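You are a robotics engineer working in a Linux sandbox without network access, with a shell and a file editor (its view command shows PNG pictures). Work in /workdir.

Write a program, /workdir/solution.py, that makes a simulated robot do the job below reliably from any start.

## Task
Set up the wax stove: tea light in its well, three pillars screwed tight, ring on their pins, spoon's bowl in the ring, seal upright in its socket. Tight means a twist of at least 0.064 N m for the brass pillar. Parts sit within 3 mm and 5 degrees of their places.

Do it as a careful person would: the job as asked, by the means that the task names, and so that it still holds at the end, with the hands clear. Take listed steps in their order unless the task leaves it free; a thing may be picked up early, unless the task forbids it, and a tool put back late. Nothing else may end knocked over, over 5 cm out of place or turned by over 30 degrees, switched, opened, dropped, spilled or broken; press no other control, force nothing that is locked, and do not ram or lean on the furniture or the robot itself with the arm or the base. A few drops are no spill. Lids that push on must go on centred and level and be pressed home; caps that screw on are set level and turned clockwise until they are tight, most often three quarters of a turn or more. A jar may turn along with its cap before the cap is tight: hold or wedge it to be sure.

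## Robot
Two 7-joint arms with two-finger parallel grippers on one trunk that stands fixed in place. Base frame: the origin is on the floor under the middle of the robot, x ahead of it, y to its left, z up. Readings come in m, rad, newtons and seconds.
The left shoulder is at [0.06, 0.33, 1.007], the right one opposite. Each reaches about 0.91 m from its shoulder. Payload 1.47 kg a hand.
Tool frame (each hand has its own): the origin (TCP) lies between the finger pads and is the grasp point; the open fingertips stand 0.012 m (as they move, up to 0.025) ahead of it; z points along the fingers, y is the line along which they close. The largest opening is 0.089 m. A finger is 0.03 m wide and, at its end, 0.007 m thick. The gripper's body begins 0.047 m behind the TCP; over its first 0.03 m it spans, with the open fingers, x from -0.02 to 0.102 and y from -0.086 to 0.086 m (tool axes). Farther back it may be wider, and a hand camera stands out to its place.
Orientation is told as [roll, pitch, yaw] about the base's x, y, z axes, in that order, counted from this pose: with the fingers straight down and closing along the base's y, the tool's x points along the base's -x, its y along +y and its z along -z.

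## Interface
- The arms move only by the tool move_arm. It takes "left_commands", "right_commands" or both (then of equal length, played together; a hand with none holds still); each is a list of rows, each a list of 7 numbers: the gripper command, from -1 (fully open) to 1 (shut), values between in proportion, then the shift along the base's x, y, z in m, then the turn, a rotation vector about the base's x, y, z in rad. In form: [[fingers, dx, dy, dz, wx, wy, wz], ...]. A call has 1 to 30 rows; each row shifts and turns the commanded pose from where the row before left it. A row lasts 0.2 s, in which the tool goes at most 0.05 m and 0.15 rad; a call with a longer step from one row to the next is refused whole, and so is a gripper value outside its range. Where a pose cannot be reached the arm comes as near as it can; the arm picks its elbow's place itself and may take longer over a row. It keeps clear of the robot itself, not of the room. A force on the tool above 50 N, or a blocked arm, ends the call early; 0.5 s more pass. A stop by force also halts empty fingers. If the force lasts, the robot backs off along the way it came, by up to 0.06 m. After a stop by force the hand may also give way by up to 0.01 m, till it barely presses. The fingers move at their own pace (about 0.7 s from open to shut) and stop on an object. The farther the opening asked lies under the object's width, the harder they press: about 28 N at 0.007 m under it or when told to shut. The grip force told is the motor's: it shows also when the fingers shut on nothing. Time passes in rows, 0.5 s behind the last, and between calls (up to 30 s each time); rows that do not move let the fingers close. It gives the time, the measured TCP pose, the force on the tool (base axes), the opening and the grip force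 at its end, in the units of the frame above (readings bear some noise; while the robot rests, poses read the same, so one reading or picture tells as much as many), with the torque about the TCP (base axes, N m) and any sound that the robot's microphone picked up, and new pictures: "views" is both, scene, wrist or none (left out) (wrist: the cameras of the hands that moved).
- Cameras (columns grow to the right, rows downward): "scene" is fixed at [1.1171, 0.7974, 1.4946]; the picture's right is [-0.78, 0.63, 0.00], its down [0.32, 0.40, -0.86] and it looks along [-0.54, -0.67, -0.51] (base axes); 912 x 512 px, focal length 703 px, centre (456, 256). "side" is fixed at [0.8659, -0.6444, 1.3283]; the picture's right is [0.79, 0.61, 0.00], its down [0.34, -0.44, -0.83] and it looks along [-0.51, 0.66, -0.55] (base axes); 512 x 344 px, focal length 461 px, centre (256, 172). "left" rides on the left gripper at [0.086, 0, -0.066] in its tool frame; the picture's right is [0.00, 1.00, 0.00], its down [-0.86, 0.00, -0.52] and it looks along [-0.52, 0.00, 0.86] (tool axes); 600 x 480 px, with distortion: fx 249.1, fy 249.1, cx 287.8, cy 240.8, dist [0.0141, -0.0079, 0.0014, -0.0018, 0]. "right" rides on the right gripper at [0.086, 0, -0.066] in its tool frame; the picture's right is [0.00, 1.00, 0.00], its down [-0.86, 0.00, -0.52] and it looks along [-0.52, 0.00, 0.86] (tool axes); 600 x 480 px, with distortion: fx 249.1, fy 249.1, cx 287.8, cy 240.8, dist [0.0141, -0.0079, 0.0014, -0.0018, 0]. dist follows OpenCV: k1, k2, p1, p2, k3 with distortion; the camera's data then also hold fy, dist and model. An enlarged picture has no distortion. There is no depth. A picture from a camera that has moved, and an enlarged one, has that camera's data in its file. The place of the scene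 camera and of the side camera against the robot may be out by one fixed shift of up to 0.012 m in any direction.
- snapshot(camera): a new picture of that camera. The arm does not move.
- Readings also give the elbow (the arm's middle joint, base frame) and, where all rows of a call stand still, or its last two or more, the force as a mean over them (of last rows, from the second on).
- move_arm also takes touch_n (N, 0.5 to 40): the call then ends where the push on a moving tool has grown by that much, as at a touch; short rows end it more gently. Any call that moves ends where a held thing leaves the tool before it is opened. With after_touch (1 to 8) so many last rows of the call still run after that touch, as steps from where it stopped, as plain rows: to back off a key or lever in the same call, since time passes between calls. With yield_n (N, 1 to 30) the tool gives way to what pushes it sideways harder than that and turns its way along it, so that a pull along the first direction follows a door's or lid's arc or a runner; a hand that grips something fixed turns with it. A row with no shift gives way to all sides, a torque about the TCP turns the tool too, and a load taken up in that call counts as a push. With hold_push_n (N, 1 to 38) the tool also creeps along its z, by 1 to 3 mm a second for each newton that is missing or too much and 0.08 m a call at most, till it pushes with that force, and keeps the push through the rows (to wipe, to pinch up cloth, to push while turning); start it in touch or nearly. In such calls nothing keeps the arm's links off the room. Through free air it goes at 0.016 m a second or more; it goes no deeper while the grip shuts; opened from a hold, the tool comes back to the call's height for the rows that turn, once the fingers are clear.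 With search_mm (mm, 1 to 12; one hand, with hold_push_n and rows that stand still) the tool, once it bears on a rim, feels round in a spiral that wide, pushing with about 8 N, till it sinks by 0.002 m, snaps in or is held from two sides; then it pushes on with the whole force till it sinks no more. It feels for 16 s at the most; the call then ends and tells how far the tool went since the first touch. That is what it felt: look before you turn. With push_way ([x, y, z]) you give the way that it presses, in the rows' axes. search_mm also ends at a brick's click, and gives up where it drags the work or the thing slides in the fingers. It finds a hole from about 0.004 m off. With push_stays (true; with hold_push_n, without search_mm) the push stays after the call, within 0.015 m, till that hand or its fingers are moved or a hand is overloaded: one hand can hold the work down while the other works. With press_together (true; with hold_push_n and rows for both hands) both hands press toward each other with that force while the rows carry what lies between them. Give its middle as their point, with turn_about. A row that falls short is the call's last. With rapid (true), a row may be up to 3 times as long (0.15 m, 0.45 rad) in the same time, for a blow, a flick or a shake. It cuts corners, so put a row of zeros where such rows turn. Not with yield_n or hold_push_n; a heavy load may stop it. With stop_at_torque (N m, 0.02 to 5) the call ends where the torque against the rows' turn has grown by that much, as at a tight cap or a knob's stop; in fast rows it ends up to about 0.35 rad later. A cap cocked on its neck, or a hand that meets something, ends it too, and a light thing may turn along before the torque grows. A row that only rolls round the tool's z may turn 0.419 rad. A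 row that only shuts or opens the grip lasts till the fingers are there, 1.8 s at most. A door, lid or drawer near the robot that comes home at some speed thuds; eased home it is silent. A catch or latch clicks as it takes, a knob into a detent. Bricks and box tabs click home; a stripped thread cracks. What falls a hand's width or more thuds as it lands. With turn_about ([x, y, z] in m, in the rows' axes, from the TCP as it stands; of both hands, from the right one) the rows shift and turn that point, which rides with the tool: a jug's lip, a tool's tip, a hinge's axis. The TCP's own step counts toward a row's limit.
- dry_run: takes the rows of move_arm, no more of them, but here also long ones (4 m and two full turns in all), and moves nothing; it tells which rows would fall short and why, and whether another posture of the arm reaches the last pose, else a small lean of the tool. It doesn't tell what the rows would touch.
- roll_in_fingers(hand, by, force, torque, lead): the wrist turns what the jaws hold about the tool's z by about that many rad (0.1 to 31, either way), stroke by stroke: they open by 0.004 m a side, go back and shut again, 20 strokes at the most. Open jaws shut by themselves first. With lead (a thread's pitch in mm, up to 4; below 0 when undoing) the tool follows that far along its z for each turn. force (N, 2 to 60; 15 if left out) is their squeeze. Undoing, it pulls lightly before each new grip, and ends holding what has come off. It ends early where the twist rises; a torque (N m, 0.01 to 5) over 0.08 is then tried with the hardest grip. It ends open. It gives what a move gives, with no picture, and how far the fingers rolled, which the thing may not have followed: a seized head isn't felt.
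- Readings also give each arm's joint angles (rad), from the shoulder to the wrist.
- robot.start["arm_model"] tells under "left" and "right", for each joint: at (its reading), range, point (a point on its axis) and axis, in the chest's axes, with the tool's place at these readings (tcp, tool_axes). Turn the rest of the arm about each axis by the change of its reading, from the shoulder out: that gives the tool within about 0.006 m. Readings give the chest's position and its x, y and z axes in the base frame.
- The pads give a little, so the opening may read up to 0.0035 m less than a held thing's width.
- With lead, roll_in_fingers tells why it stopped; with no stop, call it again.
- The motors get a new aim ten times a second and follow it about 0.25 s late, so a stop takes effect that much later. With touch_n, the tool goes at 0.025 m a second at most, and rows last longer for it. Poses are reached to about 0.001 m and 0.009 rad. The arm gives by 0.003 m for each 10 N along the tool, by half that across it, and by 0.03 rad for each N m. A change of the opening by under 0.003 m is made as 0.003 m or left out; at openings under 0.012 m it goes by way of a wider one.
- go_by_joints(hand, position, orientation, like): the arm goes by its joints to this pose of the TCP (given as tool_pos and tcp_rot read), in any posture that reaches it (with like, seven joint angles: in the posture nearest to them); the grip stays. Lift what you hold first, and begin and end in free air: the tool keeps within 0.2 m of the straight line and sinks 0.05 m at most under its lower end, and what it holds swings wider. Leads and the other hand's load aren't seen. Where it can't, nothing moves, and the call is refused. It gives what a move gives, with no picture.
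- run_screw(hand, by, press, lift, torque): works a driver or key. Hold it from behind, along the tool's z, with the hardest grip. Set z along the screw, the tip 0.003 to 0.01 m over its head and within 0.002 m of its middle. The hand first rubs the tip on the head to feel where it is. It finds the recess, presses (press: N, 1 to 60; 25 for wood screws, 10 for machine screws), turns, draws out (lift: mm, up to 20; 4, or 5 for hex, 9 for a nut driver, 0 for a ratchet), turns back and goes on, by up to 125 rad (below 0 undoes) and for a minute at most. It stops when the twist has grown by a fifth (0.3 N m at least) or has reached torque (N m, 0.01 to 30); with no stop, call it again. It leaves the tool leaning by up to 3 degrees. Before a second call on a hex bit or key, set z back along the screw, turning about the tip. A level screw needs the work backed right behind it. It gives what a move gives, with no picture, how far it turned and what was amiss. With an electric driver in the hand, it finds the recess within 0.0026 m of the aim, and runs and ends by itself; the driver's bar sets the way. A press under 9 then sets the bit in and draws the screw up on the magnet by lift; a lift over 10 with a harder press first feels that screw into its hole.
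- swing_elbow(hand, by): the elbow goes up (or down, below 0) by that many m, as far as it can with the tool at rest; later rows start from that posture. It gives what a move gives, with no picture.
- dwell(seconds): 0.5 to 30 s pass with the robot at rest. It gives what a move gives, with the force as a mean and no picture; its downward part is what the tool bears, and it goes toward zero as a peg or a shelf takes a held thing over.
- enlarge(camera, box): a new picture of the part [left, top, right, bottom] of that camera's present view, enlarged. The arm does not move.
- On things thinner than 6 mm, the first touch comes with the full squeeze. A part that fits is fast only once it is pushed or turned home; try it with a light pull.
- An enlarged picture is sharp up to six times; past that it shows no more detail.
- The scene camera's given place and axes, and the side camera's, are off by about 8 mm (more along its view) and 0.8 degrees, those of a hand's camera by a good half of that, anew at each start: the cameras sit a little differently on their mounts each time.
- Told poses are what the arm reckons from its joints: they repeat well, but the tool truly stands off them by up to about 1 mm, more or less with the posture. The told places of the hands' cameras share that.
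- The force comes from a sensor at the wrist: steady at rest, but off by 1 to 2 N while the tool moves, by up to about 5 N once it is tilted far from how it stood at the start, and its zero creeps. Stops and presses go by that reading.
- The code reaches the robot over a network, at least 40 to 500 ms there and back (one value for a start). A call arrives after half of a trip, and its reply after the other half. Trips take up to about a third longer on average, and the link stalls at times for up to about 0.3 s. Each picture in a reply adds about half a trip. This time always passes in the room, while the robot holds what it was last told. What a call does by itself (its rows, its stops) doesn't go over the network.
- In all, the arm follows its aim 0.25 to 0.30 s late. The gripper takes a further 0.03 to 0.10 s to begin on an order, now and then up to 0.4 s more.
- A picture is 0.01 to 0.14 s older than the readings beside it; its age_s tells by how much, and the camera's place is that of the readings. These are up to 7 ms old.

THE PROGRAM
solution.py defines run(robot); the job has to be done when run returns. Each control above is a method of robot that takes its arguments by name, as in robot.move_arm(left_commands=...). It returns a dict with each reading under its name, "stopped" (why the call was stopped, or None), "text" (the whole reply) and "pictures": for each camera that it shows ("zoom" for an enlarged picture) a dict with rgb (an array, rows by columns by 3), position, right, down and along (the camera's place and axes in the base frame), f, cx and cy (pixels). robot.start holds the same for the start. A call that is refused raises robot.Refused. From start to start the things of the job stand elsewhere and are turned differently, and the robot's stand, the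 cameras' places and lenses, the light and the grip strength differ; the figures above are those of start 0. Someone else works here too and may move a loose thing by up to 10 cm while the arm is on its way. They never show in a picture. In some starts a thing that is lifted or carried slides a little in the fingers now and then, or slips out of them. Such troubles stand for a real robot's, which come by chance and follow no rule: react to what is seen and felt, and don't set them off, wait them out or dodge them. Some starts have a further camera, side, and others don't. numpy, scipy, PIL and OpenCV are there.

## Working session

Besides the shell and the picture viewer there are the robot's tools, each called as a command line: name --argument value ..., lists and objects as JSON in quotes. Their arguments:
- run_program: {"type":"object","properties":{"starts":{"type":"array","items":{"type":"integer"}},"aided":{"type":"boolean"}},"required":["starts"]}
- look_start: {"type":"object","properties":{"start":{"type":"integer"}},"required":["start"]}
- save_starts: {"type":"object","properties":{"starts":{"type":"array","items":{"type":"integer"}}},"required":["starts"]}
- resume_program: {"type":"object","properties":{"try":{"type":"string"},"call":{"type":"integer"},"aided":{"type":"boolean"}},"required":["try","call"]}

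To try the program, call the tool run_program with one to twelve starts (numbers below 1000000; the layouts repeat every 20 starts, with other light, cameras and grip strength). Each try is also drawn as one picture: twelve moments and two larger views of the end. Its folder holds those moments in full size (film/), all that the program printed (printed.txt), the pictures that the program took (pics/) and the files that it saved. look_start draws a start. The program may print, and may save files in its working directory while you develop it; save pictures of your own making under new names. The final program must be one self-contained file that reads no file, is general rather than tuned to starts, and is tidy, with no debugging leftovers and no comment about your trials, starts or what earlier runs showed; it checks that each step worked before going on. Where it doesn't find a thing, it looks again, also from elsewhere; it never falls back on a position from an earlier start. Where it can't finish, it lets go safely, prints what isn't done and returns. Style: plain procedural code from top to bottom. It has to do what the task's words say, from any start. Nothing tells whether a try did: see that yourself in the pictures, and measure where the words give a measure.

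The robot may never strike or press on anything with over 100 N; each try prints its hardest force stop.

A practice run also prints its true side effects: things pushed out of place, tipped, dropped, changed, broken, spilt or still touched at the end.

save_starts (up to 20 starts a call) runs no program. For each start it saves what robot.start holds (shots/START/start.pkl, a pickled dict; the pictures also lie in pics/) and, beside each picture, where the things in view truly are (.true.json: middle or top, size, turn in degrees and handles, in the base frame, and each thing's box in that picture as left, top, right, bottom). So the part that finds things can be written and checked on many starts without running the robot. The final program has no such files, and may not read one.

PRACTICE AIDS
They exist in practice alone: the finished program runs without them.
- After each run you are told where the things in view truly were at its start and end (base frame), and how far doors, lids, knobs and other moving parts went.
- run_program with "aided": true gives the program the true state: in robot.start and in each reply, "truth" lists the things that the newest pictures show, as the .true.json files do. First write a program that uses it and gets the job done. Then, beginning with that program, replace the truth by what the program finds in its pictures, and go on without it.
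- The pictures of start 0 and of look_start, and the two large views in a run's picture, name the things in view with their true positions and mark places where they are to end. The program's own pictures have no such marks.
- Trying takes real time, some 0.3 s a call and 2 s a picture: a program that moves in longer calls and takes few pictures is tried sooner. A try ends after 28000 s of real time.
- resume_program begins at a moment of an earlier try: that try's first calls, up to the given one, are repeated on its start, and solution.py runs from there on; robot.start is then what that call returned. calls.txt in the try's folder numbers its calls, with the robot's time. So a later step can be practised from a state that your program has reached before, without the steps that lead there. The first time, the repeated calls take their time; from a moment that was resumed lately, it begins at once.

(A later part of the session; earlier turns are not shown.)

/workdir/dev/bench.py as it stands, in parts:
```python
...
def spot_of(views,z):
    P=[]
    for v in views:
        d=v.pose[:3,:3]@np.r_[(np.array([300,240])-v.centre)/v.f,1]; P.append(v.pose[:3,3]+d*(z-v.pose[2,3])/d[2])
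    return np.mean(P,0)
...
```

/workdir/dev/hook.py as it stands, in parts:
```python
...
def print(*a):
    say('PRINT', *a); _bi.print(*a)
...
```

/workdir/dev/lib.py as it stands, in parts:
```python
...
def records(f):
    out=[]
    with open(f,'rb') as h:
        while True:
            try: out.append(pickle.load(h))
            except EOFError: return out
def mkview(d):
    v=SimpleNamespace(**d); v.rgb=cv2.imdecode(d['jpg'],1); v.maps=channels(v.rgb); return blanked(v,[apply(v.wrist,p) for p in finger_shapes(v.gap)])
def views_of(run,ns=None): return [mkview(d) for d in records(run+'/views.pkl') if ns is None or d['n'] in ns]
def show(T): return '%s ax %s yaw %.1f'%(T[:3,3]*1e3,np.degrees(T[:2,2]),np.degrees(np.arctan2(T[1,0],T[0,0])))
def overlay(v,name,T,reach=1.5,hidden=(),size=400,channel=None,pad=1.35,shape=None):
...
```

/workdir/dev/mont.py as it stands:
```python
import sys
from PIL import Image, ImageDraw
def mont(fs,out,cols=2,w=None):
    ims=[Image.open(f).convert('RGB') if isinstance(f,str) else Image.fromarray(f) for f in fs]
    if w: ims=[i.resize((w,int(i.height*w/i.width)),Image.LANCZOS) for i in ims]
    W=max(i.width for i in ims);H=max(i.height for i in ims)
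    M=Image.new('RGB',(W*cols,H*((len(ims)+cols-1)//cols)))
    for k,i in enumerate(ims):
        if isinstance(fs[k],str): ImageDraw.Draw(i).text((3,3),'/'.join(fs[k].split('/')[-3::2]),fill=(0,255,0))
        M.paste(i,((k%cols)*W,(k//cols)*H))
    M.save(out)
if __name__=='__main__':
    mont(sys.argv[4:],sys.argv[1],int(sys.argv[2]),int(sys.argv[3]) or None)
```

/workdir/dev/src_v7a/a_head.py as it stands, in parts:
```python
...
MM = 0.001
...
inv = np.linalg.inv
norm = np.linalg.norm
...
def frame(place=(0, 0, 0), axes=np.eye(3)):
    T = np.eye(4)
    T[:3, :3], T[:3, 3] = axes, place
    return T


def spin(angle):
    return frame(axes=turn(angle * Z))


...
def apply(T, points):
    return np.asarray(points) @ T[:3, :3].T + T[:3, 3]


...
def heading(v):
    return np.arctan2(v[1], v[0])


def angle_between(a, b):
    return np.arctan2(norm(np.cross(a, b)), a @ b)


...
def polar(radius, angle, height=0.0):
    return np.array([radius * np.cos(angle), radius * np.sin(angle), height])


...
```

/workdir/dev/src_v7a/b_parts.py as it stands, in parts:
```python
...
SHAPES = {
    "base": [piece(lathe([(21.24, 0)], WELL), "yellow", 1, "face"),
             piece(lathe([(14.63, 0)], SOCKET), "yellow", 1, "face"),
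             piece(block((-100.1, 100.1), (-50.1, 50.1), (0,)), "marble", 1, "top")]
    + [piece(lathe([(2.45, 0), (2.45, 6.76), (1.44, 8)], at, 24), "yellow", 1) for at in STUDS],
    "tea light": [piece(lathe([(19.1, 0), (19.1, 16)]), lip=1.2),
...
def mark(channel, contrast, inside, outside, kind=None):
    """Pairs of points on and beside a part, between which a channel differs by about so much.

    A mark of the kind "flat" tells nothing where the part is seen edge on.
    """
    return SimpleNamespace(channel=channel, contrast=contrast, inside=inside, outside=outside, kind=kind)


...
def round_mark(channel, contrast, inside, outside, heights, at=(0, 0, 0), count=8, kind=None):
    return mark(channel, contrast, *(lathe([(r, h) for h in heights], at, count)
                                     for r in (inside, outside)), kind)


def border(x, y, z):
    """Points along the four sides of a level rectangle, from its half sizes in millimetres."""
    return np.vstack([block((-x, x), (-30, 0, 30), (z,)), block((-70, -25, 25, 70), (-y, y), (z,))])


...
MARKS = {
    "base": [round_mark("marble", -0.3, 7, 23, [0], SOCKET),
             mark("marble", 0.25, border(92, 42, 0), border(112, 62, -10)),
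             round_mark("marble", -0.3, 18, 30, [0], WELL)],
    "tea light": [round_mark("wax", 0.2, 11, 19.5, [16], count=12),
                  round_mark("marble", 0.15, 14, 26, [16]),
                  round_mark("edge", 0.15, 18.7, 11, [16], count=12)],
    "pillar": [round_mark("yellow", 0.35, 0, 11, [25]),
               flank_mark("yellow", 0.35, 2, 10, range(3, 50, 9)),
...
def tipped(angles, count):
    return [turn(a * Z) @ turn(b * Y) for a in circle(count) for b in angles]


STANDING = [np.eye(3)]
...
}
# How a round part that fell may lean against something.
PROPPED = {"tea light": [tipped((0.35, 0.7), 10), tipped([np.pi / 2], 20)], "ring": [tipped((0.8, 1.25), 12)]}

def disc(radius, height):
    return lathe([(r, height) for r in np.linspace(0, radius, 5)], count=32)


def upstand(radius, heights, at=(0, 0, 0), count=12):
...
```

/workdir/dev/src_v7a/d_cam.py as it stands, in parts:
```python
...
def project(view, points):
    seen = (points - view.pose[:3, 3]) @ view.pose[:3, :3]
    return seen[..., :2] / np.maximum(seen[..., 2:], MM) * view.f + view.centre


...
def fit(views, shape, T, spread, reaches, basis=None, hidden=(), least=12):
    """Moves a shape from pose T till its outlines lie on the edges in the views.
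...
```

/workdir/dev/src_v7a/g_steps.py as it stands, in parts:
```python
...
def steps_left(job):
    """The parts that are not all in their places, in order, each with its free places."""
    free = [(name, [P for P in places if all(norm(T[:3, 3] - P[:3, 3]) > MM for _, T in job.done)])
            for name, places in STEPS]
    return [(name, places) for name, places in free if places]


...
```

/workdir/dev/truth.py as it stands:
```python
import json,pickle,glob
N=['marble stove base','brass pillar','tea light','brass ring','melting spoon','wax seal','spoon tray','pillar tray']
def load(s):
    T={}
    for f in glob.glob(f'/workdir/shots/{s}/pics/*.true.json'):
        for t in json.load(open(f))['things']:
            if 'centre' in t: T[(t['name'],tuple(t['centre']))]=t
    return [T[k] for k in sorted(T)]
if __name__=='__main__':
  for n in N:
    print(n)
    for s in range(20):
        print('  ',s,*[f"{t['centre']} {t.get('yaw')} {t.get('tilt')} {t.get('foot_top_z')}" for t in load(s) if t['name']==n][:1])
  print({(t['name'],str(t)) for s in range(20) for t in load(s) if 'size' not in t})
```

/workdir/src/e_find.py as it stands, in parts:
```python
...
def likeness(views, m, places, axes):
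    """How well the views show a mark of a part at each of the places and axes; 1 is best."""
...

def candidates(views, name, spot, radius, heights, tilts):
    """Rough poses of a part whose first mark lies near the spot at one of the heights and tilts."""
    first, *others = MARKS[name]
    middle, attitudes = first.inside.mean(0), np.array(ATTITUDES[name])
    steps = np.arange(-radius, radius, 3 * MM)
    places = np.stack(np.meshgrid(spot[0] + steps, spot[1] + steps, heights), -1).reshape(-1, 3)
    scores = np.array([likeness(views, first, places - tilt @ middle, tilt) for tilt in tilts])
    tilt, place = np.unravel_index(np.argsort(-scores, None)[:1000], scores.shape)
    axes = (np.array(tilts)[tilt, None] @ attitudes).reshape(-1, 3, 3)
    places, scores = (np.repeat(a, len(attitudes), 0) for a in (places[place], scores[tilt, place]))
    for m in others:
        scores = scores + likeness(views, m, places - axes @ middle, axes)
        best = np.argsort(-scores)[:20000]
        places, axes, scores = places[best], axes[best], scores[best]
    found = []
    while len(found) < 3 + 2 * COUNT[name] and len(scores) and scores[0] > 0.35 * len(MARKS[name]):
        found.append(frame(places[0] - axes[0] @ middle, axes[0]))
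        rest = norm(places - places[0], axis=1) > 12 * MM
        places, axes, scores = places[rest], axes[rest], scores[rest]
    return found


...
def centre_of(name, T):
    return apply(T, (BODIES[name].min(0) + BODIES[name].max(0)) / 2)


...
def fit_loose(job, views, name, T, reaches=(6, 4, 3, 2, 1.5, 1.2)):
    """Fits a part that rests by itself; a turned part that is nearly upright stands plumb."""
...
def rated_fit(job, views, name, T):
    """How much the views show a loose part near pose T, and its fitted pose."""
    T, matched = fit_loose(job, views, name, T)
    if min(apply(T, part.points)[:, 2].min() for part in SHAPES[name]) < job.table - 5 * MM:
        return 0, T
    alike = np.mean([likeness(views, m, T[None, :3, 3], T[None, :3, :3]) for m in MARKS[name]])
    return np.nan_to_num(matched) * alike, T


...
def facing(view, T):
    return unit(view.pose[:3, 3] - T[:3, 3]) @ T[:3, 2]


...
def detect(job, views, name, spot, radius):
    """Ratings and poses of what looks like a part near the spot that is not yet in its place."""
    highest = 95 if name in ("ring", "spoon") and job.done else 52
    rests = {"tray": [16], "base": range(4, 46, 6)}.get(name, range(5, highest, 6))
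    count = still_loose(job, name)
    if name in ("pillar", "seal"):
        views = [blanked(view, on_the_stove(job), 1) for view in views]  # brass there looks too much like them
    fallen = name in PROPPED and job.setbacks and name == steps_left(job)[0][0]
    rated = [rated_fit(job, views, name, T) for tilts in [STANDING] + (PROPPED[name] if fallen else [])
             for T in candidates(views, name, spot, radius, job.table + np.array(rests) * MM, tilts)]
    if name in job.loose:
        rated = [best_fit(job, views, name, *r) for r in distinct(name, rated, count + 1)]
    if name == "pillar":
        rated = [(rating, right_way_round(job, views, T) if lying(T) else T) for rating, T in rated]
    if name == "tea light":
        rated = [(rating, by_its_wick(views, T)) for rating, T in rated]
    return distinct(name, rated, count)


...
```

```bash
cd /workdir; cat > /tmp/e2.py <<'E'
exec(open('dev/lib.py').read())
import time
D=pickle.load(open('dev/edge.pkl','rb')); TP=pickle.load(open('dev/edgeT.pkl','rb'))
def arc(r,hs,angs): return np.array([polar(r,np.pi+a,h) for h in hs for a in angs])*MM
A5=(-0.8,-0.4,0,0.4,0.8); A7=(-1.2,-0.8,-0.4,0,0.4,0.8,1.2);A3=(-.4,0,.4)
C={'band marble':mark('marble',.2,arc(19.1,(4,12),A5),arc(19.1,(-6,22),A5)),
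'band light':mark('light',.2,arc(19.1,(4,12),A5),arc(19.1,(-6,22),A5)),
'band edge':mark('edge',.1,arc(19.1,(4,12),A5),arc(19.1,(-6,22),A5)),
'rim edge':mark('edge',.15,arc(19.1,(0,16),A5),arc(19.1,(-5,21),A5)),
'rim edge7':mark('edge',.15,arc(19.1,(0,16),A7),arc(19.1,(-5,21),A7)),
'rim edge in':mark('edge',.1,arc(19.1,(0,16),A7),arc(19.1,(5,11),A7)),
'band yellow':mark('yellow',-.1,arc(19.1,(4,12),A5),arc(19.1,(-6,22),A5)),
'band m3':mark('marble',.1,arc(19.1,(2.5,13.5),A5),arc(19.1,(-3,19),A5)),
}
def down(T):
    d=T[:3,:3].T@-Z; return T@spin(heading(d))
print(list(C))
for run,ns,job,ds,spot,radius,c,tilt in D:
    views=[mkview(d) for d in ds]
    T=down(fit(views,SHAPES['tea light'],TP[run],[.002]*3+[.1]*3,(3,2,1.5,1.2),frame(c))[0])
    print(run[-3:],ns,radius,np.array([likeness(views,m,T[None,:3,3],T[None,:3,:3])[0] for m in C.values()]))
E
python3 /tmp/e2.py
```

```text
['band marble', 'band light', 'band edge', 'rim edge', 'rim edge7', 'rim edge in', 'band yellow', 'band m3']
158 (132, 135) 0.16 [-0.07 -0.21  0.52  0.66  0.57  0.43  0.14 -0.2 ]
158 (144, 147) 0.22 [ 0.11 -0.11  0.39  0.59  0.47  0.18  0.34  0.04]
158 (150, 153) 0.055 [-0.09 -0.18  0.32  0.71  0.67  0.44  0.15 -0.14]
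158 (156, 159) 0.22 [ 0.01 -0.03  0.27  0.42  0.38  0.16  0.19  0.05]
158 (162, 165) 0.055 [-0.02 -0.11  0.39  0.73  0.7   0.52  0.24 -0.07]
158 (174, 177) 0.055 [ 0.01 -0.07  0.56  0.52  0.56  0.29  0.2  -0.09]
158 (222, 225) 0.22 [-0.01 -0.16  0.91  0.97  0.83  0.28  0.24  0.02]
158 (228, 231) 0.055 [-0.3  -0.42  0.15  0.59  0.57  0.52  0.09 -0.15]
158 (234, 237) 0.22 [-0.09 -0.24  0.67  0.54  0.5   0.08  0.17 -0.11]
158 (240, 243) 0.055 [-0.38 -0.52  0.14  0.64  0.65  0.63  0.05 -0.27]
158 (246, 249) 0.22 [-0.04 -0.25  0.64  0.64  0.63  0.23  0.35 -0.  ]
158 (252, 255) 0.055 [-0.33 -0.44  0.17  0.56  0.58  0.6   0.02 -0.16]
158 (259, 262) 0.22 [0.   0.   0.   0.   0.05 0.02 0.   0.  ]
162 (92, 95) 0.22 [0.89 0.64 0.59 0.83 0.72 0.5  0.89 0.94]
162 (105, 108) 0.22 [0.88 0.61 0.81 0.93 0.87 0.54 0.86 0.87]
162 (117, 120) 0.22 [0.83 0.47 0.57 0.78 0.74 0.39 0.92 0.82]
162 (181, 184) 0.22 [0.78 0.48 0.61 0.69 0.59 0.   0.93 0.79]
162 (194, 197) 0.22 [0.8  0.34 0.49 0.43 0.4  0.23 0.94 0.79]
162 (206, 209) 0.22 [0.71 0.26 0.89 0.79 0.79 0.11 0.91 0.75]
141 (118, 121) 0.16 [0.66 0.52 0.2  0.69 0.68 0.56 0.74 0.9 ]
141 (124, 127) 0.055 [0.6  0.38 0.13 0.75 0.76 0.69 0.75 0.73]
141 (130, 133) 0.16 [0.37 0.21 0.56 0.94 0.88 0.39 0.7  0.52]
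```

```bash
cd /workdir; python3 - <<'E'
p='src/b_parts.py'; s=open(p).read()
s=s.replace('''def border(x, y, z):''','''def crest_mark(channel, contrast, inside, outside):
    """A mark at heights on the upper side of a tea light that stands on its edge, with its x downward."""
    return mark(channel, contrast, *(np.array([polar(-19.1, a, h) for h in heights for a in np.linspace(-1, 1, 6)]) * MM
                                     for heights in (inside, outside)))


def border(x, y, z):''')
s=s.replace('''    "pillar": [round_mark("yellow", 0.35, 0, 11, [25]),''','''    "tea light on edge": [crest_mark("edge", 0.12, (0, 16), (-5, 21)),
                          crest_mark("edge", 0.06, (4, 12), (-6, 22)),
                          crest_mark("yellow", -0.04, (4, 12), (-6, 22))],
    "pillar": [round_mark("yellow", 0.35, 0, 11, [25]),''')
open(p,'w').write(s)
p='src/e_find.py'; s=open(p).read()
s=s.replace('''    first, *others = MARKS[name]
''','''    first, *others = marks_of(name, tilts[0])
''')
s=s.replace('''scores[0] > 0.35 * len(MARKS[name])''','''scores[0] > 0.35 * (1 + len(others))''')
s=s.replace('''def candidates(views''','''def marks_of(name, T):
    return MARKS["tea light on edge" if name == "tea light" and abs(T[2, 2]) < 0.3 else name]


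def candidates(views''')
s=s.replace('''    alike = np.mean([likeness(views, m, T[None, :3, 3], T[None, :3, :3]) for m in MARKS[name]])
''','''    axes = (T @ spin(heading(-T[2, :3])) if name == "tea light" else T)[None, :3, :3]
    alike = np.mean([likeness(views, m, T[None, :3, 3], axes) for m in marks_of(name, T)])
''')
open(p,'w').write(s)
E
cat > /tmp/e3.py <<'E'
exec(open('dev/lib.py').read())
import time, multiprocessing as mp
cv2.setNumThreads(1)
D=pickle.load(open('dev/edge.pkl','rb')); TP=pickle.load(open('dev/edgeT.pkl','rb'))
def one(case):
    run,ns,job,ds,spot,radius,c,tilt=case
    views=[mkview(d) for d in ds]; job.setbacks=1; job.done=[]; t=time.process_time()
    name='tea light'
    r0,T0=rated_fit(job,views,name,TP[run])
    C=candidates(views,name,spot,radius,job.table+np.array(range(5,64,6))*MM,PROPPED[name][1]); t1=time.process_time()-t
    R=[(rated_fit(job,views,name,T),norm(centre_of(name,T)-c)*1e3) for T in C]
    F=detect(job,views,name,spot,radius)
    return '%s %s %.3f true %.2f | %s | det %s %.1fs %.1fs'%(run[-3:],ns,radius,r0,' '.join('%.2f(%.0f>%.0f)'%(r,e,norm(centre_of(name,U)-c)*1e3) for (r,U),e in R),['%.2f(%.0f) %.0f'%(r,norm(centre_of(name,U)-c)*1e3,np.degrees(angle_between(U[:3,2],Z))) for r,U in F],t1,time.process_time()-t)
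with mp.Pool(2) as p: print(*p.map(one,D,1),sep='\n')
E
python3 /tmp/e3.py
```

```text
158 (132, 135) 0.160 true 0.42 | 0.00(110>114) 0.00(144>148) 0.00(105>108) 0.00(136>138) 0.00(133>136) | det ['0.21(145) 162'] 8.9s 19.0s
158 (144, 147) 0.220 true 0.37 | 0.00(101>100) 0.23(175>174) 0.12(172>174) 0.20(168>168) 0.32(7>7) | det ['0.34(5) 88'] 15.4s 41.3s
158 (150, 153) 0.055 true 0.33 | 0.14(4>2) 0.08(19>20) 0.17(14>14) 0.30(12>5) 0.00(95>97) | det ['0.34(2) 94'] 0.8s 2.9s
158 (156, 159) 0.220 true 0.32 | 0.00(269>270) 0.00(243>242) 0.00(281>282) 0.00(248>245) 0.24(256>253) | det ['0.26(43) 180'] 16.0s 39.8s
158 (162, 165) 0.055 true 0.36 | 0.17(5>2) 0.14(12>13) 0.07(17>12) 0.00(116>115) 0.22(13>7) | det [] 0.7s 2.4s
158 (174, 177) 0.055 true 0.37 | 0.23(11>5) 0.37(4>2) 0.15(18>17) 0.06(26>22) 0.13(18>10) | det ['0.37(2) 94'] 0.5s 2.1s
158 (222, 225) 0.220 true 0.51 | 0.00(199>200) 0.00(111>115) 0.00(150>141) 0.00(138>133) 0.00(170>165) | det ['0.24(41) 180'] 13.6s 37.2s
158 (228, 231) 0.055 true 0.27 | 0.06(90>95) 0.04(97>98) 0.00(97>96) 0.02(92>92) 0.00(94>94) | det [] 0.5s 2.1s
158 (234, 237) 0.220 true 0.30 | 0.00(121>125) 0.00(297>295) 0.00(266>267) 0.00(152>156) 0.00(340>343) | det ['0.29(46) 180'] 14.6s 36.8s
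158 (240, 243) 0.055 true 0.30 | 0.00(95>95) 0.00(98>100) 0.30(3>2) 0.03(79>78) | det ['0.32(2) 95'] 0.5s 2.5s
158 (246, 249) 0.220 true 0.47 | 0.00(104>107) 0.00(382>385) 0.48(1>2) 0.00(187>186) 0.11(26>21) | det ['0.30(47) 171'] 12.6s 37.1s
158 (252, 255) 0.055 true 0.29 | 0.00(98>101) 0.04(86>94) 0.00(93>97) 0.05(24>28) 0.29(12>2) | det [] 0.5s 2.2s
158 (259, 262) 0.220 true 0.04 | 0.00(358>358) 0.00(348>349) 0.00(186>183) 0.00(372>376) 0.00(273>276) | det ['0.47(49) 7'] 13.5s 38.7s
162 (92, 95) 0.220 true 0.55 | 0.00(13>9) 0.00(179>180) 0.52(1>2) 0.00(151>150) 0.00(184>186) | det ['0.57(2) 89'] 13.4s 37.3s
162 (105, 108) 0.220 true 0.70 | 0.72(7>1) 0.00(140>144) 0.00(201>205) 0.00(145>142) 0.00(146>146) | det ['0.71(2) 89'] 13.1s 36.8s
162 (117, 120) 0.220 true 0.61 | 0.00(215>213) 0.00(268>265) 0.00(258>255) 0.00(210>213) 0.00(201>198) | det ['0.35(387) 35'] 12.6s 36.9s
162 (181, 184) 0.220 true 0.55 | 0.00(155>154) 0.00(101>103) 0.00(181>185) 0.00(143>143) 0.00(93>94) | det ['0.34(193) 167'] 13.3s 36.4s
162 (194, 197) 0.220 true 0.54 | 0.00(235>235) 0.00(344>342) 0.00(333>332) 0.00(335>334) 0.00(397>394) | det ['0.32(191) 21'] 13.7s 36.3s
162 (206, 209) 0.220 true 0.68 | 0.75(3>1) 0.00(241>242) 0.00(192>192) 0.00(109>109) 0.00(149>148) | det ['0.75(1) 87'] 13.1s 37.3s
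141 (118, 121) 0.160 true 0.48 | 0.44(8>0) 0.00(22>23) 0.15(13>15) 0.21(25>17) 0.00(200>199) | det ['0.52(1) 94'] 7.9s 17.0s
141 (124, 127) 0.055 true 0.54 | 0.54(10>1) 0.00(14>8) 0.08(28>20) 0.52(10>1) 0.00(34>36) | det ['0.55(2) 90'] 0.5s 2.3s
141 (130, 133) 0.160 true 0.53 | 0.53(2>1) 0.02(137>142) 0.12(204>204) 0.00(169>170) 0.19(18>20) | det ['0.53(1) 92'] 8.5s 17.0s
```

```bash
cd /workdir; python3 - <<'E'
p='src/b_parts.py'; s=open(p).read()
old=s[s.index('# How a round part that fell'):s.index('\n\n\ndef disc')]
new='''# How a round part that fell may lean or stand, and how many millimetres high its first mark then is.
FALLEN = {"tea light": [(tipped((0.35, 0.7), 10), range(5, 52, 6)), (tipped([np.pi / 2], 10), range(34, 60, 4))],
          "ring": [(tipped((0.8, 1.25), 12), range(23, 66, 6))]}'''
s=s.replace(old,new)
open(p,'w').write(s)
p='src/e_find.py'; s=open(p).read()
old=s[s.index('    fallen = name in PROPPED'):s.index('    if name in job.loose:\n        rated = [best_fit')]
new='''    fallen = FALLEN.get(name, []) if job.setbacks and name == steps_left(job)[0][0] else []
    rated = [rated_fit(job, views, name, T) for tilts, heights in [(STANDING, rests)] + fallen
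             for T in candidates(views, name, spot, radius, job.table + np.array(heights) * MM, tilts)]
'''
s=s.replace(old,new)
open(p,'w').write(s)
E
sed -i 's/job.table+np.array(range(5,64,6))\*MM,PROPPED\[name\]\[1\])/job.table+np.array(FALLEN[name][1][1])*MM,FALLEN[name][1][0])/' /tmp/e3.py
python3 /tmp/e3.py; grep -n "FOUND ring" runs/033*/dbg.txt | cut -c1-200; grep -n "detect ring" runs/033_start156/dbg.txt | cut -c1-200
```

```text
158 (132, 135) 0.160 true 0.42 | 0.07(98>102) 0.17(146>147) 0.03(116>121) -0.01(102>106) 0.11(100>104) | det ['0.21(145) 162'] 2.7s 11.5s
158 (144, 147) 0.220 true 0.37 | 0.19(172>169) 0.32(10>7) 0.32(184>183) 0.19(168>168) 0.15(20>15) | det ['0.36(4) 88'] 6.5s 27.9s
158 (150, 153) 0.055 true 0.33 | 0.23(11>11) 0.08(12>12) 0.21(7>7) 0.11(20>19) 0.18(11>8) | det ['0.23(11) 94'] 0.3s 1.9s
158 (156, 159) 0.220 true 0.32 | 0.19(228>225) 0.36(256>252) 0.30(268>267) 0.27(244>242) 0.21(227>232) | det ['0.44(252) 88'] 6.0s 26.8s
158 (162, 165) 0.055 true 0.36 | 0.36(8>2) 0.13(11>9) 0.02(20>21) 0.08(19>19) 0.07(8>5) | det ['0.36(2) 86'] 0.2s 2.0s
158 (174, 177) 0.055 true 0.37 | 0.37(5>2) 0.12(18>19) 0.14(17>17) 0.04(47>44) 0.02(100>94) | det ['0.37(2) 94'] 0.2s 1.6s
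158 (222, 225) 0.220 true 0.51 | 0.22(238>240) 0.53(4>2) 0.16(154>157) 0.21(222>224) 0.24(145>149) | det ['0.53(2) 87'] 6.0s 24.8s
158 (228, 231) 0.055 true 0.27 | 0.01(86>94) 0.09(79>78) 0.01(93>102) -0.01(99>105) 0.27(2>2) | det ['0.27(2) 95'] 0.2s 1.9s
158 (234, 237) 0.220 true 0.30 | 0.07(340>337) 0.29(241>242) 0.00(228>229) 0.22(358>359) 0.18(178>177) | det ['0.29(242) 94'] 5.5s 24.0s
158 (240, 243) 0.055 true 0.30 | 0.31(9>2) 0.01(97>104) | det ['0.31(2) 95'] 0.2s 1.7s
158 (246, 249) 0.220 true 0.47 | 0.17(15>8) 0.18(25>18) 0.17(8>6) 0.15(10>10) 0.14(188>188) | det ['0.30(47) 171'] 5.4s 23.1s
158 (252, 255) 0.055 true 0.29 | 0.29(4>2) -0.00(100>106) 0.08(79>78) | det ['0.29(2) 95'] 0.2s 1.9s
158 (259, 262) 0.220 true 0.04 | 0.33(322>318) 0.38(362>364) 0.38(309>309) 0.31(372>373) 0.18(346>343) | det ['0.41(365) 95'] 5.5s 23.7s
162 (92, 95) 0.220 true 0.55 | 0.52(2>2) 0.19(19>17) 0.10(229>230) 0.15(217>218) 0.13(294>296) | det ['0.62(3) 88'] 5.0s 23.0s
162 (105, 108) 0.220 true 0.70 | 0.74(2>2) 0.26(196>194) 0.30(199>198) 0.25(17>15) 0.26(266>266) | det ['0.74(2) 88'] 4.6s 24.2s
162 (117, 120) 0.220 true 0.61 | 0.62(4>2) 0.35(237>237) 0.00(253>255) 0.34(194>195) 0.36(199>199) | det ['0.62(2) 91'] 5.1s 26.5s
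162 (181, 184) 0.220 true 0.55 | 0.61(4>1) 0.24(114>115) 0.23(179>181) 0.17(160>162) 0.25(188>189) | det ['0.61(1) 93'] 6.1s 24.9s
162 (194, 197) 0.220 true 0.54 | 0.53(5>0) 0.09(23>23) 0.09(323>319) 0.00(222>219) 0.11(363>363) | det ['0.56(0) 89'] 5.4s 24.6s
162 (206, 209) 0.220 true 0.68 | 0.71(3>1) 0.41(143>143) 0.25(15>19) 0.24(148>150) 0.33(402>403) | det ['0.77(1) 87'] 5.5s 24.7s
141 (118, 121) 0.160 true 0.48 | 0.24(26>17) 0.48(3>1) 0.14(216>221) 0.07(229>233) 0.12(146>146) | det ['0.48(1) 94'] 2.2s 9.1s
141 (124, 127) 0.055 true 0.54 | 0.55(11>2) 0.12(24>12) | det ['0.55(2) 90'] 0.2s 2.1s
141 (130, 133) 0.160 true 0.53 | 0.52(2>1) 0.14(189>185) 0.10(209>211) 0.12(14>9) 0.08(198>200) | det ['0.56(1) 91'] 1.6s 7.7s
runs/033_start152/dbg.txt:295: 778.8 FOUND ring [([0.527, -0.149, 0.783], 0)] est tilt 0
runs/033_start152/dbg.txt:327: 839.6 FOUND ring [([0.515, 0.043, 0.812], 44)] est tilt 44
runs/033_start153/dbg.txt:356:1032.9 FOUND ring [([0.517, -0.29, 0.783], 0)] est tilt 0
runs/033_start153/dbg.txt:388:1095.3 FOUND ring [([0.445, -0.032, 0.777], 21)] est tilt 21
runs/033_start153/dbg.txt:414:1150.8 FOUND ring [([0.443, -0.03, 0.776], 20)] est tilt 20
runs/033_start154/dbg.txt:316: 804.1 FOUND ring [([0.613, -0.179, 0.783], 0)] est tilt 0
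runs/033_start154/dbg.txt:347: 862.8 FOUND ring [([0.617, 0.031, 0.785], 180)] est tilt 0
runs/033_start154/dbg.txt:379: 921.1 FOUND ring [([0.499, -0.036, 0.778], 157)] est tilt 23
runs/033_start155/dbg.txt:292: 765.3 FOUND ring [([0.608, -0.095, 0.783], 0)] est tilt 0
runs/033_start155/dbg.txt:323: 823.3 FOUND ring [([0.664, 0.13, 0.778], 23)] est tilt 23
runs/033_start155/dbg.txt:353: 878.5 FOUND ring [([0.657, 0.133, 0.779], 24)] est tilt 24
runs/033_start156/dbg.txt:244: 670.5 FOUND ring [([0.487, -0.085, 0.783], 0)] est tilt 0
runs/033_start156/dbg.txt:323: 981.5 FOUND ring [([0.479, 0.15, 0.817], 61)] est tilt 61
runs/033_start157/dbg.txt:330: 988.7 FOUND ring [([0.482, -0.234, 0.783], 0)] est tilt 0
runs/033_start157/dbg.txt:363:1058.7 FOUND ring [([0.393, 0.093, 0.778], 23)] est tilt 23
runs/033_start157/dbg.txt:394:1125.1 FOUND ring [([0.524, 0.08, 0.778], 23)] est tilt 23
runs/033_start159/dbg.txt:378: 994.2 FOUND ring [([0.651, -0.111, 0.783], 0)] est tilt 0
runs/033_start159/dbg.txt:418:1084.0 FOUND ring [([0.6, 0.055, 0.817], 58)] est tilt 57
runs/033_start160/dbg.txt:276: 735.3 FOUND ring [([0.537, -0.264, 0.783], 0)] est tilt 0
runs/033_start160/dbg.txt:307: 789.1 FOUND ring [([0.636, -0.031, 0.821], 66)] est tilt 66
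runs/033_start161/dbg.txt:309: 818.8 FOUND ring [([0.669, -0.272, 0.783], 0)] est tilt 0
runs/033_start161/dbg.txt:340: 878.9 FOUND ring [([0.629, -0.029, 0.817], 58)] est tilt 58
runs/033_start163/dbg.txt:273: 686.6 FOUND ring [([0.551, -0.064, 0.783], 0)] est tilt 0
runs/033_start163/dbg.txt:304: 745.4 FOUND ring [([0.543, 0.14, 0.793], 11)] est tilt 11
runs/033_start163/dbg.txt:335: 801.5 FOUND ring [([0.628, 0.097, 0.78], 26)] est tilt 26
15:  39.5    detect ring [25, 28] 1.4s r0.82 [486.5 -85.2 779.9] ax [-0.2 -0. ] yaw 18.8 ERR [-0.5 -0.2  0.4] t0
30:  79.9    detect ring [47, 50] 1.6s 
39:  99.0    detect ring [53, 56] 1.4s 
69: 141.3    detect ring [79, 82] 1.3s 
109: 222.3    detect ring [125, 128] 0.8s 
154: 375.1    detect ring [175, 178] 0.9s 
196: 514.5    detect ring [220, 223] 1.3s 
238: 658.5    detect ring [268, 271] 1.7s r0.91 [486.6 -85.3 779.4] ax [ 0.2 -0.1] yaw 18.6 ERR [-0.4 -0.3 -0.1] t0
243: 670.5    detect ring [274, 277] 1.2s r0.97 [486.6 -85.1 779.5] ax [-0.1  0.2] yaw 18.7 ERR [-0.4 -0.1  0. ] t0
269: 713.1    detect ring [299, 302] 9.9s 
274: 733.9    detect ring [305, 308] 19.3s r0.64 [479.6 148.2 812.9] ax [-24.7  50.3] yaw -136.6 ERR [-0.9  0.9 -2.4] t61
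279: 763.0    detect ring [311, 314] 3.5s 
284: 781.2    detect ring [319, 322] 17.3s 
290: 818.5    detect ring [326, 329] 17.9s 
295: 851.3    detect ring [332, 335] 18.4s 
301: 886.1    detect ring [339, 342] 15.4s 
306: 911.9    detect ring [345, 348] 11.4s 
311: 935.4    detect ring [351, 354] 11.2s 
317: 959.7    detect ring [358, 361] 11.9s r0.44 [479.9 147.6 814.6] ax [-24.5  50.4] yaw 116.6 ERR [-0.5  0.3 -0.7] t61
322: 981.5    detect ring [364, 367] 2.9s r0.45 [479.7 147.6 813.8] ax [-24.5  50.4] yaw -136.7 ERR [-0.7  0.3 -1.5] t61
```

```bash
cd /workdir; cat > /tmp/e4.py <<'E'
exec(open('dev/lib.py').read())
import time, multiprocessing as mp
cv2.setNumThreads(1)
D=pickle.load(open('dev/edge.pkl','rb')); TP=pickle.load(open('dev/edgeT.pkl','rb'))
C={'rim':crest_mark('edge',.12,(0,16),(-5,21)),'rim6':crest_mark('edge',.06,(0,16),(-4,20)),'band':crest_mark('edge',.06,(4,12),(-6,22)),
 'yel':crest_mark('yellow',-.04,(4,12),(-6,22)),'yel2':crest_mark('yellow',-.015,(4,12),(-6,22)),'mar':crest_mark('marble',.1,(4,12),(-6,22)),'rimin':crest_mark('edge',.06,(0,16),(5,11))}
def one(case):
    run,ns,job,ds,spot,radius,c,tilt=case
    views=[mkview(d) for d in ds]; job.setbacks=1; job.done=[]; name='tea light'; out=[]
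    for T in [TP[run]]+candidates(views,name,spot,radius,job.table+np.array(FALLEN[name][1][1])*MM,FALLEN[name][1][0]):
        T,q=fit_loose(job,views,name,T); e=norm(centre_of(name,T)-c)*1e3
        ax=(T@spin(heading(-T[2,:3])))[None,:3,:3]
        L=np.array([likeness(views,m,T[None,:3,3],ax)[0] for m in C.values()]); r=rated_fit(job,views,name,T)[0]
        if not out or e>30 and r>.24:
            v=max(views,key=lambda v:abs(facing(v,T))); p=project(v,centre_of(name,T)); sc=v.f/apply(inv(v.pose),centre_of(name,T))[2]; k=160/(0.08*sc)
            im=cv2.warpAffine(v.rgb,np.array([[k,0,80-k*p[0]],[0,k,80-k*p[1]]]),(160,160),flags=cv2.INTER_CUBIC)
            out.append((e<30,'%s %s %.3f e%3.0f r%.2f q%.2f h%.0f %s'%(run[-3:],ns,radius,e,r,q,(centre_of(name,T)[2]-job.table)*1e3,L),im))
    return out
with mp.Pool(2) as p: O=[x for o in p.map(one,D,1) for x in o]
print(list(C))
for t in (True,False): print(*[o[1] for o in O if o[0]==t],sep='\n'); print()
ims=[o[2] for o in O if not o[0]]
while len(ims)%8: ims.append(ims[0]*0)
cv2.imwrite('dev/m.png',np.vstack([np.hstack(ims[i:i+8]) for i in range(0,len(ims),8)])[...,::-1])
E
python3 /tmp/e4.py
```

```text
['rim', 'rim6', 'band', 'yel', 'yel2', 'mar', 'rimin']
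158 (132, 135) 0.160 e  2 r0.42 q0.70 h38 [ 0.7   0.74  0.74  0.36  0.5  -0.2   0.16]
158 (144, 147) 0.220 e  2 r0.36 q0.72 h37 [ 0.57  0.57  0.48  0.5   0.63  0.07 -0.01]
158 (150, 153) 0.055 e  2 r0.33 q0.78 h37 [ 0.57  0.66  0.52  0.2   0.2  -0.09  0.37]
158 (156, 159) 0.220 e  1 r0.31 q0.79 h37 [ 0.48  0.52  0.47  0.26  0.24 -0.01  0.05]
158 (162, 165) 0.055 e  2 r0.36 q0.74 h37 [0.62 0.63 0.48 0.35 0.4  0.   0.5 ]
158 (174, 177) 0.055 e  2 r0.38 q0.76 h37 [ 0.71  0.6   0.37  0.36  0.35 -0.05  0.43]
158 (222, 225) 0.220 e  2 r0.51 q0.81 h37 [ 0.86  0.79  0.65  0.38  0.47 -0.17  0.4 ]
158 (228, 231) 0.055 e  2 r0.27 q0.69 h37 [ 0.87  0.95  0.3   0.02  0.13 -0.49  0.81]
158 (234, 237) 0.220 e  3 r0.30 q0.67 h39 [ 0.59  0.64  0.57  0.22  0.3  -0.34  0.48]
158 (240, 243) 0.055 e  2 r0.31 q0.69 h37 [ 0.93  1.    0.35  0.03  0.17 -0.47  0.87]
158 (246, 249) 0.220 e  2 r0.47 q0.74 h37 [ 0.58  0.64  0.78  0.53  0.58 -0.02 -0.15]
158 (252, 255) 0.055 e  2 r0.29 q0.70 h37 [ 0.92  0.99  0.27  0.05  0.09 -0.44  0.8 ]
158 (259, 262) 0.220 e  3 r0.00 q0.78 h35 [0.02 0.08 0.06 0.06 0.06 0.06 0.  ]
162 (92, 95) 0.220 e  2 r0.55 q0.70 h18 [0.89 0.93 0.58 0.89 0.87 0.93 0.45]
162 (105, 108) 0.220 e  1 r0.71 q0.87 h19 [0.84 0.88 0.74 0.86 0.84 0.79 0.52]
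162 (117, 120) 0.220 e  1 r0.61 q0.77 h18 [0.79 0.75 0.65 0.93 0.95 0.59 0.52]
162 (181, 184) 0.220 e  1 r0.56 q0.75 h20 [ 0.63  0.75  0.62  0.94  0.99  0.76 -0.1 ]
162 (194, 197) 0.220 e  1 r0.55 q0.82 h19 [0.48 0.53 0.52 0.98 1.   0.75 0.29]
162 (206, 209) 0.220 e  1 r0.74 q0.75 h19 [0.86 0.92 0.88 0.98 1.   0.75 0.1 ]
141 (118, 121) 0.160 e  0 r0.48 q0.81 h19 [0.8  0.92 0.29 0.71 0.75 0.77 0.57]
141 (124, 127) 0.055 e  1 r0.55 q0.68 h18 [0.92 0.8  0.65 0.82 0.88 0.79 0.79]
141 (130, 133) 0.160 e  1 r0.53 q0.74 h19 [0.92 0.91 0.56 0.68 0.7  0.45 0.5 ]

158 (144, 147) 0.220 e183 r0.34 q0.54 h28 [ 0.66  0.69  0.7   0.41  0.51  0.17 -0.12]
158 (156, 159) 0.220 e252 r0.40 q0.50 h39 [ 0.59  0.57  0.92  0.66  0.59 -0.63  0.25]
158 (156, 159) 0.220 e267 r0.37 q0.52 h27 [ 0.51  0.54  0.63  0.61  0.69 -0.54 -0.05]
158 (156, 159) 0.220 e242 r0.28 q0.54 h43 [ 0.28  0.3   0.57  0.64  0.65 -0.58  0.13]
158 (222, 225) 0.220 e224 r0.35 q0.52 h24 [0.56 0.36 0.37 0.29 0.32 0.07 0.3 ]
158 (234, 237) 0.220 e242 r0.25 q0.54 h20 [ 0.38  0.37  0.87  0.37  0.45 -0.03  0.28]
158 (234, 237) 0.220 e359 r0.29 q0.38 h32 [ 0.6   0.51  0.66  0.5   0.52 -0.26  0.03]
158 (259, 262) 0.220 e318 r0.31 q0.54 h20 [ 0.54  0.54  0.98  0.31  0.55  0.5  -0.73]
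158 (259, 262) 0.220 e364 r0.38 q0.63 h36 [ 0.7   0.62  0.61  0.48  0.42 -0.07  0.12]
158 (259, 262) 0.220 e309 r0.39 q0.67 h20 [ 0.52  0.52  0.92  0.28  0.42  0.44 -0.58]
158 (259, 262) 0.220 e373 r0.33 q0.60 h21 [ 0.69  0.63  0.43  0.45  0.45 -0.32  0.27]
162 (105, 108) 0.220 e194 r0.29 q0.50 h21 [ 0.45  0.39  0.81  0.32  0.37  0.19 -0.42]
162 (105, 108) 0.220 e198 r0.29 q0.57 h19 [ 0.52  0.57  0.71  0.35  0.32  0.16 -0.09]
162 (105, 108) 0.220 e266 r0.28 q0.65 h25 [0.51 0.51 0.56 0.15 0.31 0.37 0.17]
162 (117, 120) 0.220 e195 r0.35 q0.62 h33 [ 0.57  0.57  0.53  0.53  0.69  0.13 -0.29]
162 (117, 120) 0.220 e199 r0.36 q0.58 h17 [ 0.45  0.56  0.96  0.46  0.55  0.18 -0.42]
162 (181, 184) 0.220 e115 r0.24 q0.40 h19 [ 0.75  0.58  0.82  0.23  0.16 -0.02  0.33]
162 (181, 184) 0.220 e181 r0.26 q0.54 h35 [ 0.73  0.72  0.23  0.29  0.26 -0.01  0.21]
162 (181, 184) 0.220 e162 r0.24 q0.58 h26 [ 0.36  0.62  0.27  0.23  0.26  0.39 -0.15]
162 (181, 184) 0.220 e189 r0.27 q0.47 h16 [ 0.71  0.78  0.42  0.47  0.5  -0.4   0.51]
162 (206, 209) 0.220 e143 r0.43 q0.71 h19 [ 0.81  0.71  0.69  0.21  0.49 -0.26  0.4 ]
162 (206, 209) 0.220 e403 r0.32 q0.62 h29 [ 0.6   0.6   0.7   0.33  0.38  0.02 -0.55]
```

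View /workdir/dev/m.png

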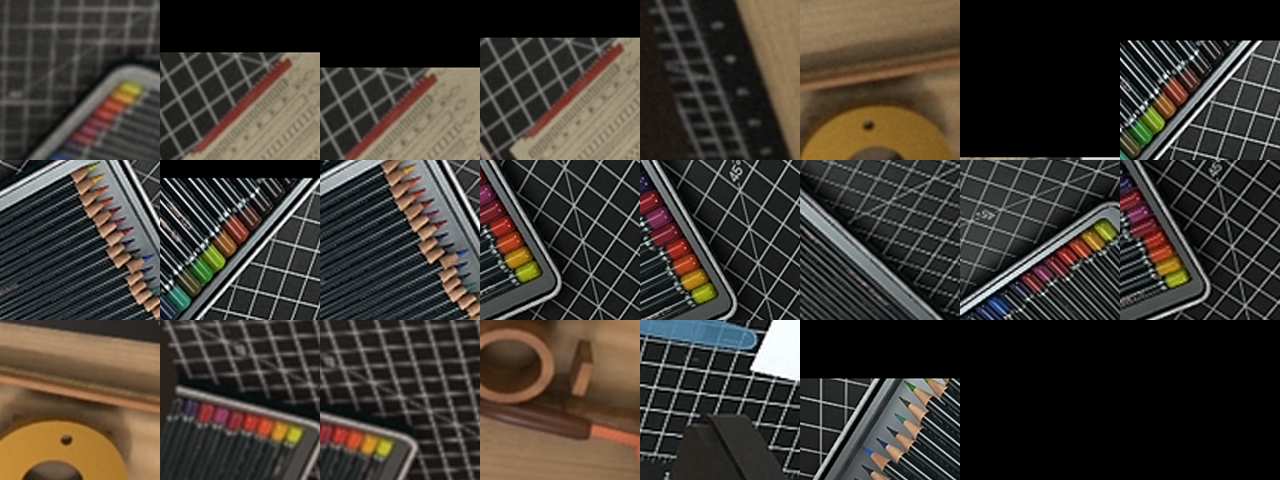

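```bash
cd /workdir; grep -l "tea light was set down" runs/*/printed.txt; grep -h "Setback" runs/029*/printed.txt runs/030*/printed.txt runs/032*/printed.txt | sort | uniq -c; grep -h "Setback\|Stopped" runs/033*/printed.txt | sort | uniq -c; grep -n "PLAN tea\|PRINT\|FOUND tea\|DROP tea" runs/033_start158/dbg.txt | cut -c1-220; sed -n '/PLAN tea/,$p' runs/033_start158/dbg.txt | grep -n "fit tea" | cut -c1-200 | head -20
```

```text
      2 Setback: the pillar left the fingers
      1 Setback: the ring did not go down into its place
      6 Setback: the ring left the fingers
      4 Setback: the tea light is not where it was seen
      2 Setback: the tea light left the fingers
      1 Setback: no good way was found to take the tea light as it lay
     15 Setback: the ring left the fingers
      3 Setback: the tea light is not where it was seen
     20 Setback: the tea light left the fingers
     10 Stopped: test over. Not done: spoon, seal
      2 Stopped: the tea light is nowhere to be seen. Not done: tea light, pillar, ring, spoon, seal
43: 109.5 FOUND tea light [([0.571, 0.287, 0.767], 0)] est tilt 6
44: 109.5 PLAN tea light left 1.8s cost 0.9 open 52 held [ 7.  -0.  31.1] ax [-0.  0.] yaw -99.3 seat [-42.   0.  -5.] ax [0. 0.] yaw 10.0 lean 0.10 tw 1.46 st 0.428 lean 0.00 tw 2.72 st 0.543
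58: 140.1 DROP tea light edge [ 56. -54.]
62: 144.0 PRINT Setback: the tea light left the fingers
76: 179.0 FOUND tea light [([0.689, -0.152, 0.767], 180)] est tilt 180
77: 179.0 PLAN tea light right 6.1s cost 1.8 open 52 held [-1.7 -0.  19.8] ax [-54.4   0. ] yaw -41.7 seat [58.  -8.  16.2] ax [ 0. 90.] yaw 0.0 lean 0.95 tw 3.92 st 0.458 lean 0.62 tw 4.72 st 0.553
105: 239.6 PLAN tea light right 1.9s cost 3.4 open 52 held [14.8 -0.  29.1] ax [-54.4   0. ] yaw -139.0 seat [66.  -0.  16.2] ax [-90.   0.] yaw 90.0 lean 0.62 tw 4.83 st 0.572 lean 0.62 tw 3.23 st 0.400
110: 252.5 PRINT Setback: the tea light is not where it was seen
266: 885.2 PRINT Stopped: the tea light is nowhere to be seen. Not done: tea light, pillar, ring, spoon, seal
4: 124.2    fit tea light [62] [571.3 287.3 758.9] ax [-0. -0.] yaw -1.1 q 0.86 moved [0.  1.5 0.5] ERR [ 0.3  0.3 -0.1] t0
5: 124.2    fit tea light [54, 57, 62] [571.2 286.9 760. ] ax [-0.  0.] yaw -1.1 q 0.75 moved [-0.   1.   1.6] ERR [ 0.2 -0.1  1. ] t0
8: 131.1    fit tea light [66] [571.1 287.2 759.3] ax [-0. -0.] yaw -1.6 q 0.79 moved [-0.1  0.3 -0.6] ERR [0.1 0.2 0.3] t0
9: 131.1    fit tea light [54, 57, 62, 66] [571.2 287.  759.5] ax [ 0. -0.] yaw -1.1 q 0.74 moved [-0.   0.2 -0.5] ERR [0.2 0.  0.5] t0
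38: 200.0    fit tea light [94] [ 688.7 -154.2  774.9] ax [1.6 0.3] yaw -0.9 q 0.81 moved [ 1.  -1.1  0.4] ERR [-0.1 -2.1 -0.1] t180
39: 200.0    fit tea light [85, 88, 94] [ 688.7 -154.2  774.8] ax [-3.6  5.6] yaw 0.3 q 0.56 moved [ 1.  -1.1  0.2] ERR [-0.8 -1.4 -0.2] t180
42: 207.6    fit tea light [98] [ 688.8 -154.4  776. ] ax [0.4 2.9] yaw 0.4 q 0.78 moved [ 0.2 -0.3  1.2] ERR [-0.1 -2.   1. ] t180
43: 207.6    fit tea light [85, 88, 94, 98] [ 688.6 -154.3  776. ] ax [2.6 3.2] yaw -0.7 q 0.56 moved [-0.  -0.1  1.2] ERR [-0.  -1.8  1. ] t180
66: 252.5    fit tea light [128] [619.9 -53.7 792.5] ax [-23.7  65.5] yaw 13.9 q 0.58 moved [-0.1 -0.4 -5.2] ERR [-1.3 -1.4 -5.3] t94
```

```bash
cd /workdir; python3 - <<'E'
p='src/b_parts.py'; s=open(p).read()
old=s[s.index('    "tea light on edge": ['):s.index('    "pillar": [round_mark("yellow", 0.35, 0, 11')]
new='''    "tea light on edge": [crest_mark("edge", 0.12, (0, 16), (-5, 21)),
                          crest_mark("marble", 0.1, (4, 12), (-6, 22)),
                          crest_mark("yellow", -0.04, (4, 12), (-6, 22))],
'''
open(p,'w').write(s.replace(old,new))
E
python3 /tmp/e3.py | cut -c1-40,100-; cat > /tmp/r.py <<'E'
exec(open('dev/bench.py').read().split("if __name__")[0])
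run='runs/033_start156'
S=records(run+'/states.pkl'); job=SimpleNamespace(**S[-1][1]); print([(s[0],len(s[1]['done'])) for s in S])
job=SimpleNamespace(**[s for s in S if s[0]<305][-1][1]); job.setbacks=1
v=views_of(run,(305,308)); r,T=detect(job,v,'ring',spot_of(v,job.table+.02),.22)[0]; print(r,show(T))
ims=[]
for ns in ((305,308),(311,314),(358,361),(364,367)):
    v=views_of(run,ns); U,q=fit_loose(job,v,'ring',T)
    print(ns,q,show(U),[likeness(v,m,U[None,:3,3],U[None,:3,:3]) for m in MARKS['ring']], [facing(w,U) for w in v], [(r,show(W)) for r,W in detect(job,v,'ring',centre_of('ring',T),.075)])
    ims+=[overlay(w,'ring',U,size=300) for w in v]
cv2.imwrite('dev/m.png',np.vstack([np.hstack(ims[i:i+4]) for i in (0,4)])[...,::-1])
E
python3 /tmp/r.py
```

```text
158 (132, 135) 0.160 true 0.20 | 0.13(1224) | det ['0.35(133) 96'] 2.3s 9.0s
158 (144, 147) 0.220 true 0.27 | 0.23(21| det ['0.30(148) 174'] 5.8s 22.5s
158 (150, 153) 0.055 true 0.18 | 0.16(11] 0.2s 1.4s
158 (156, 159) 0.220 true 0.19 | 0.15(2373) | det ['0.28(193) 91'] 4.9s 21.3s
158 (162, 165) 0.055 true 0.24 | 0.13(9>
158 (174, 177) 0.055 true 0.26 | 0.20(8> 0.2s 1.6s
158 (222, 225) 0.220 true 0.29 | 0.05(15| det ['0.29(2) 87'] 4.9s 24.3s
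158 (228, 231) 0.055 true 0.09 | 0.06(34[] 0.2s 1.7s
158 (234, 237) 0.220 true 0.10 | 0.17(2453) | det ['0.29(46) 180'] 5.0s 23.5s
158 (240, 243) 0.055 true 0.11 | 0.06(34
158 (246, 249) 0.220 true 0.27 | 0.12(25'0.30(47) 171'] 5.4s 23.2s
158 (252, 255) 0.055 true 0.12 | 0.10(89
158 (259, 262) 0.220 true 0.04 | 0.20(3275) | det ['0.47(49) 7'] 5.5s 23.4s
162 (92, 95) 0.220 true 0.63 | 0.63(2>2) ['0.63(2) 89'] 5.2s 22.7s
162 (105, 108) 0.220 true 0.72 | 0.73(2>t ['0.76(1) 89'] 5.0s 20.1s
162 (117, 120) 0.220 true 0.59 | 0.61(2>det ['0.61(2) 90'] 4.0s 17.5s
162 (181, 184) 0.220 true 0.59 | 0.58(2>| det ['0.58(1) 93'] 3.5s 18.4s
162 (194, 197) 0.220 true 0.60 | 0.59(5>det ['0.65(0) 89'] 4.5s 19.0s
162 (206, 209) 0.220 true 0.65 | 0.67(3>det ['0.74(1) 87'] 3.7s 18.2s
141 (118, 121) 0.160 true 0.61 | 0.61(3>t ['0.61(0) 94'] 1.3s 6.0s
141 (124, 127) 0.055 true 0.57 | 0.58(4>0.62(1) 90'] 0.2s 1.4s
141 (130, 133) 0.160 true 0.50 | 0.50(2>det ['0.50(1) 92'] 1.2s 5.9s
[(50, 0), (75, 0), (122, 1), (172, 2), (217, 3), (264, 4), (295, 4)]
0.6480707261795388 [479.6  148.19 813.03] ax [-24.02  44.14] yaw -136.7
(305, 308) 0.9342105263157895 [479.59 148.2  813.02] ax [-23.96  44.13] yaw -136.6 [array([0.71]), array([0.65]), array([0.71])] [np.float64(0.05375886262046615), np.float64(0.6614449202729478)] [(np.float64(0.6480707261795388), '[479.6  148.19 813.06] ax [-24.02  44.14] yaw -136.7')]
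(311, 314) 0.8814229249011858 [479.13 148.18 813.99] ax [-23.84  44.08] yaw -136.5 [array([0.71]), array([0.34]), array([0.71])] [np.float64(0.5756828100201767), np.float64(-0.02326616418854425)] [(np.float64(0.27400962878832563), '[479.15 148.17 813.99] ax [-23.81  44.07] yaw 159.0')]
(358, 361) 0.8 [479.93 147.62 814.61] ax [-23.98  44.01] yaw -136.5 [array([0.7]), array([0.45]), array([0.52])] [np.float64(0.3633529809807745), np.float64(0.9049257619587725)] [(np.float64(0.4402921016801868), '[479.94 147.6  814.57] ax [-23.75  44.16] yaw 116.6')]
(364, 367) 0.819078947368421 [479.74 147.6  813.81] ax [-23.78  44.15] yaw -136.7 [array([0.58]), array([0.61]), array([0.46])] [np.float64(0.8568933623535809), np.float64(0.2159636590059589)] [(np.float64(0.4539666300578823), '[479.75 147.58 813.78] ax [-23.86  44.12] yaw -136.6')]
```

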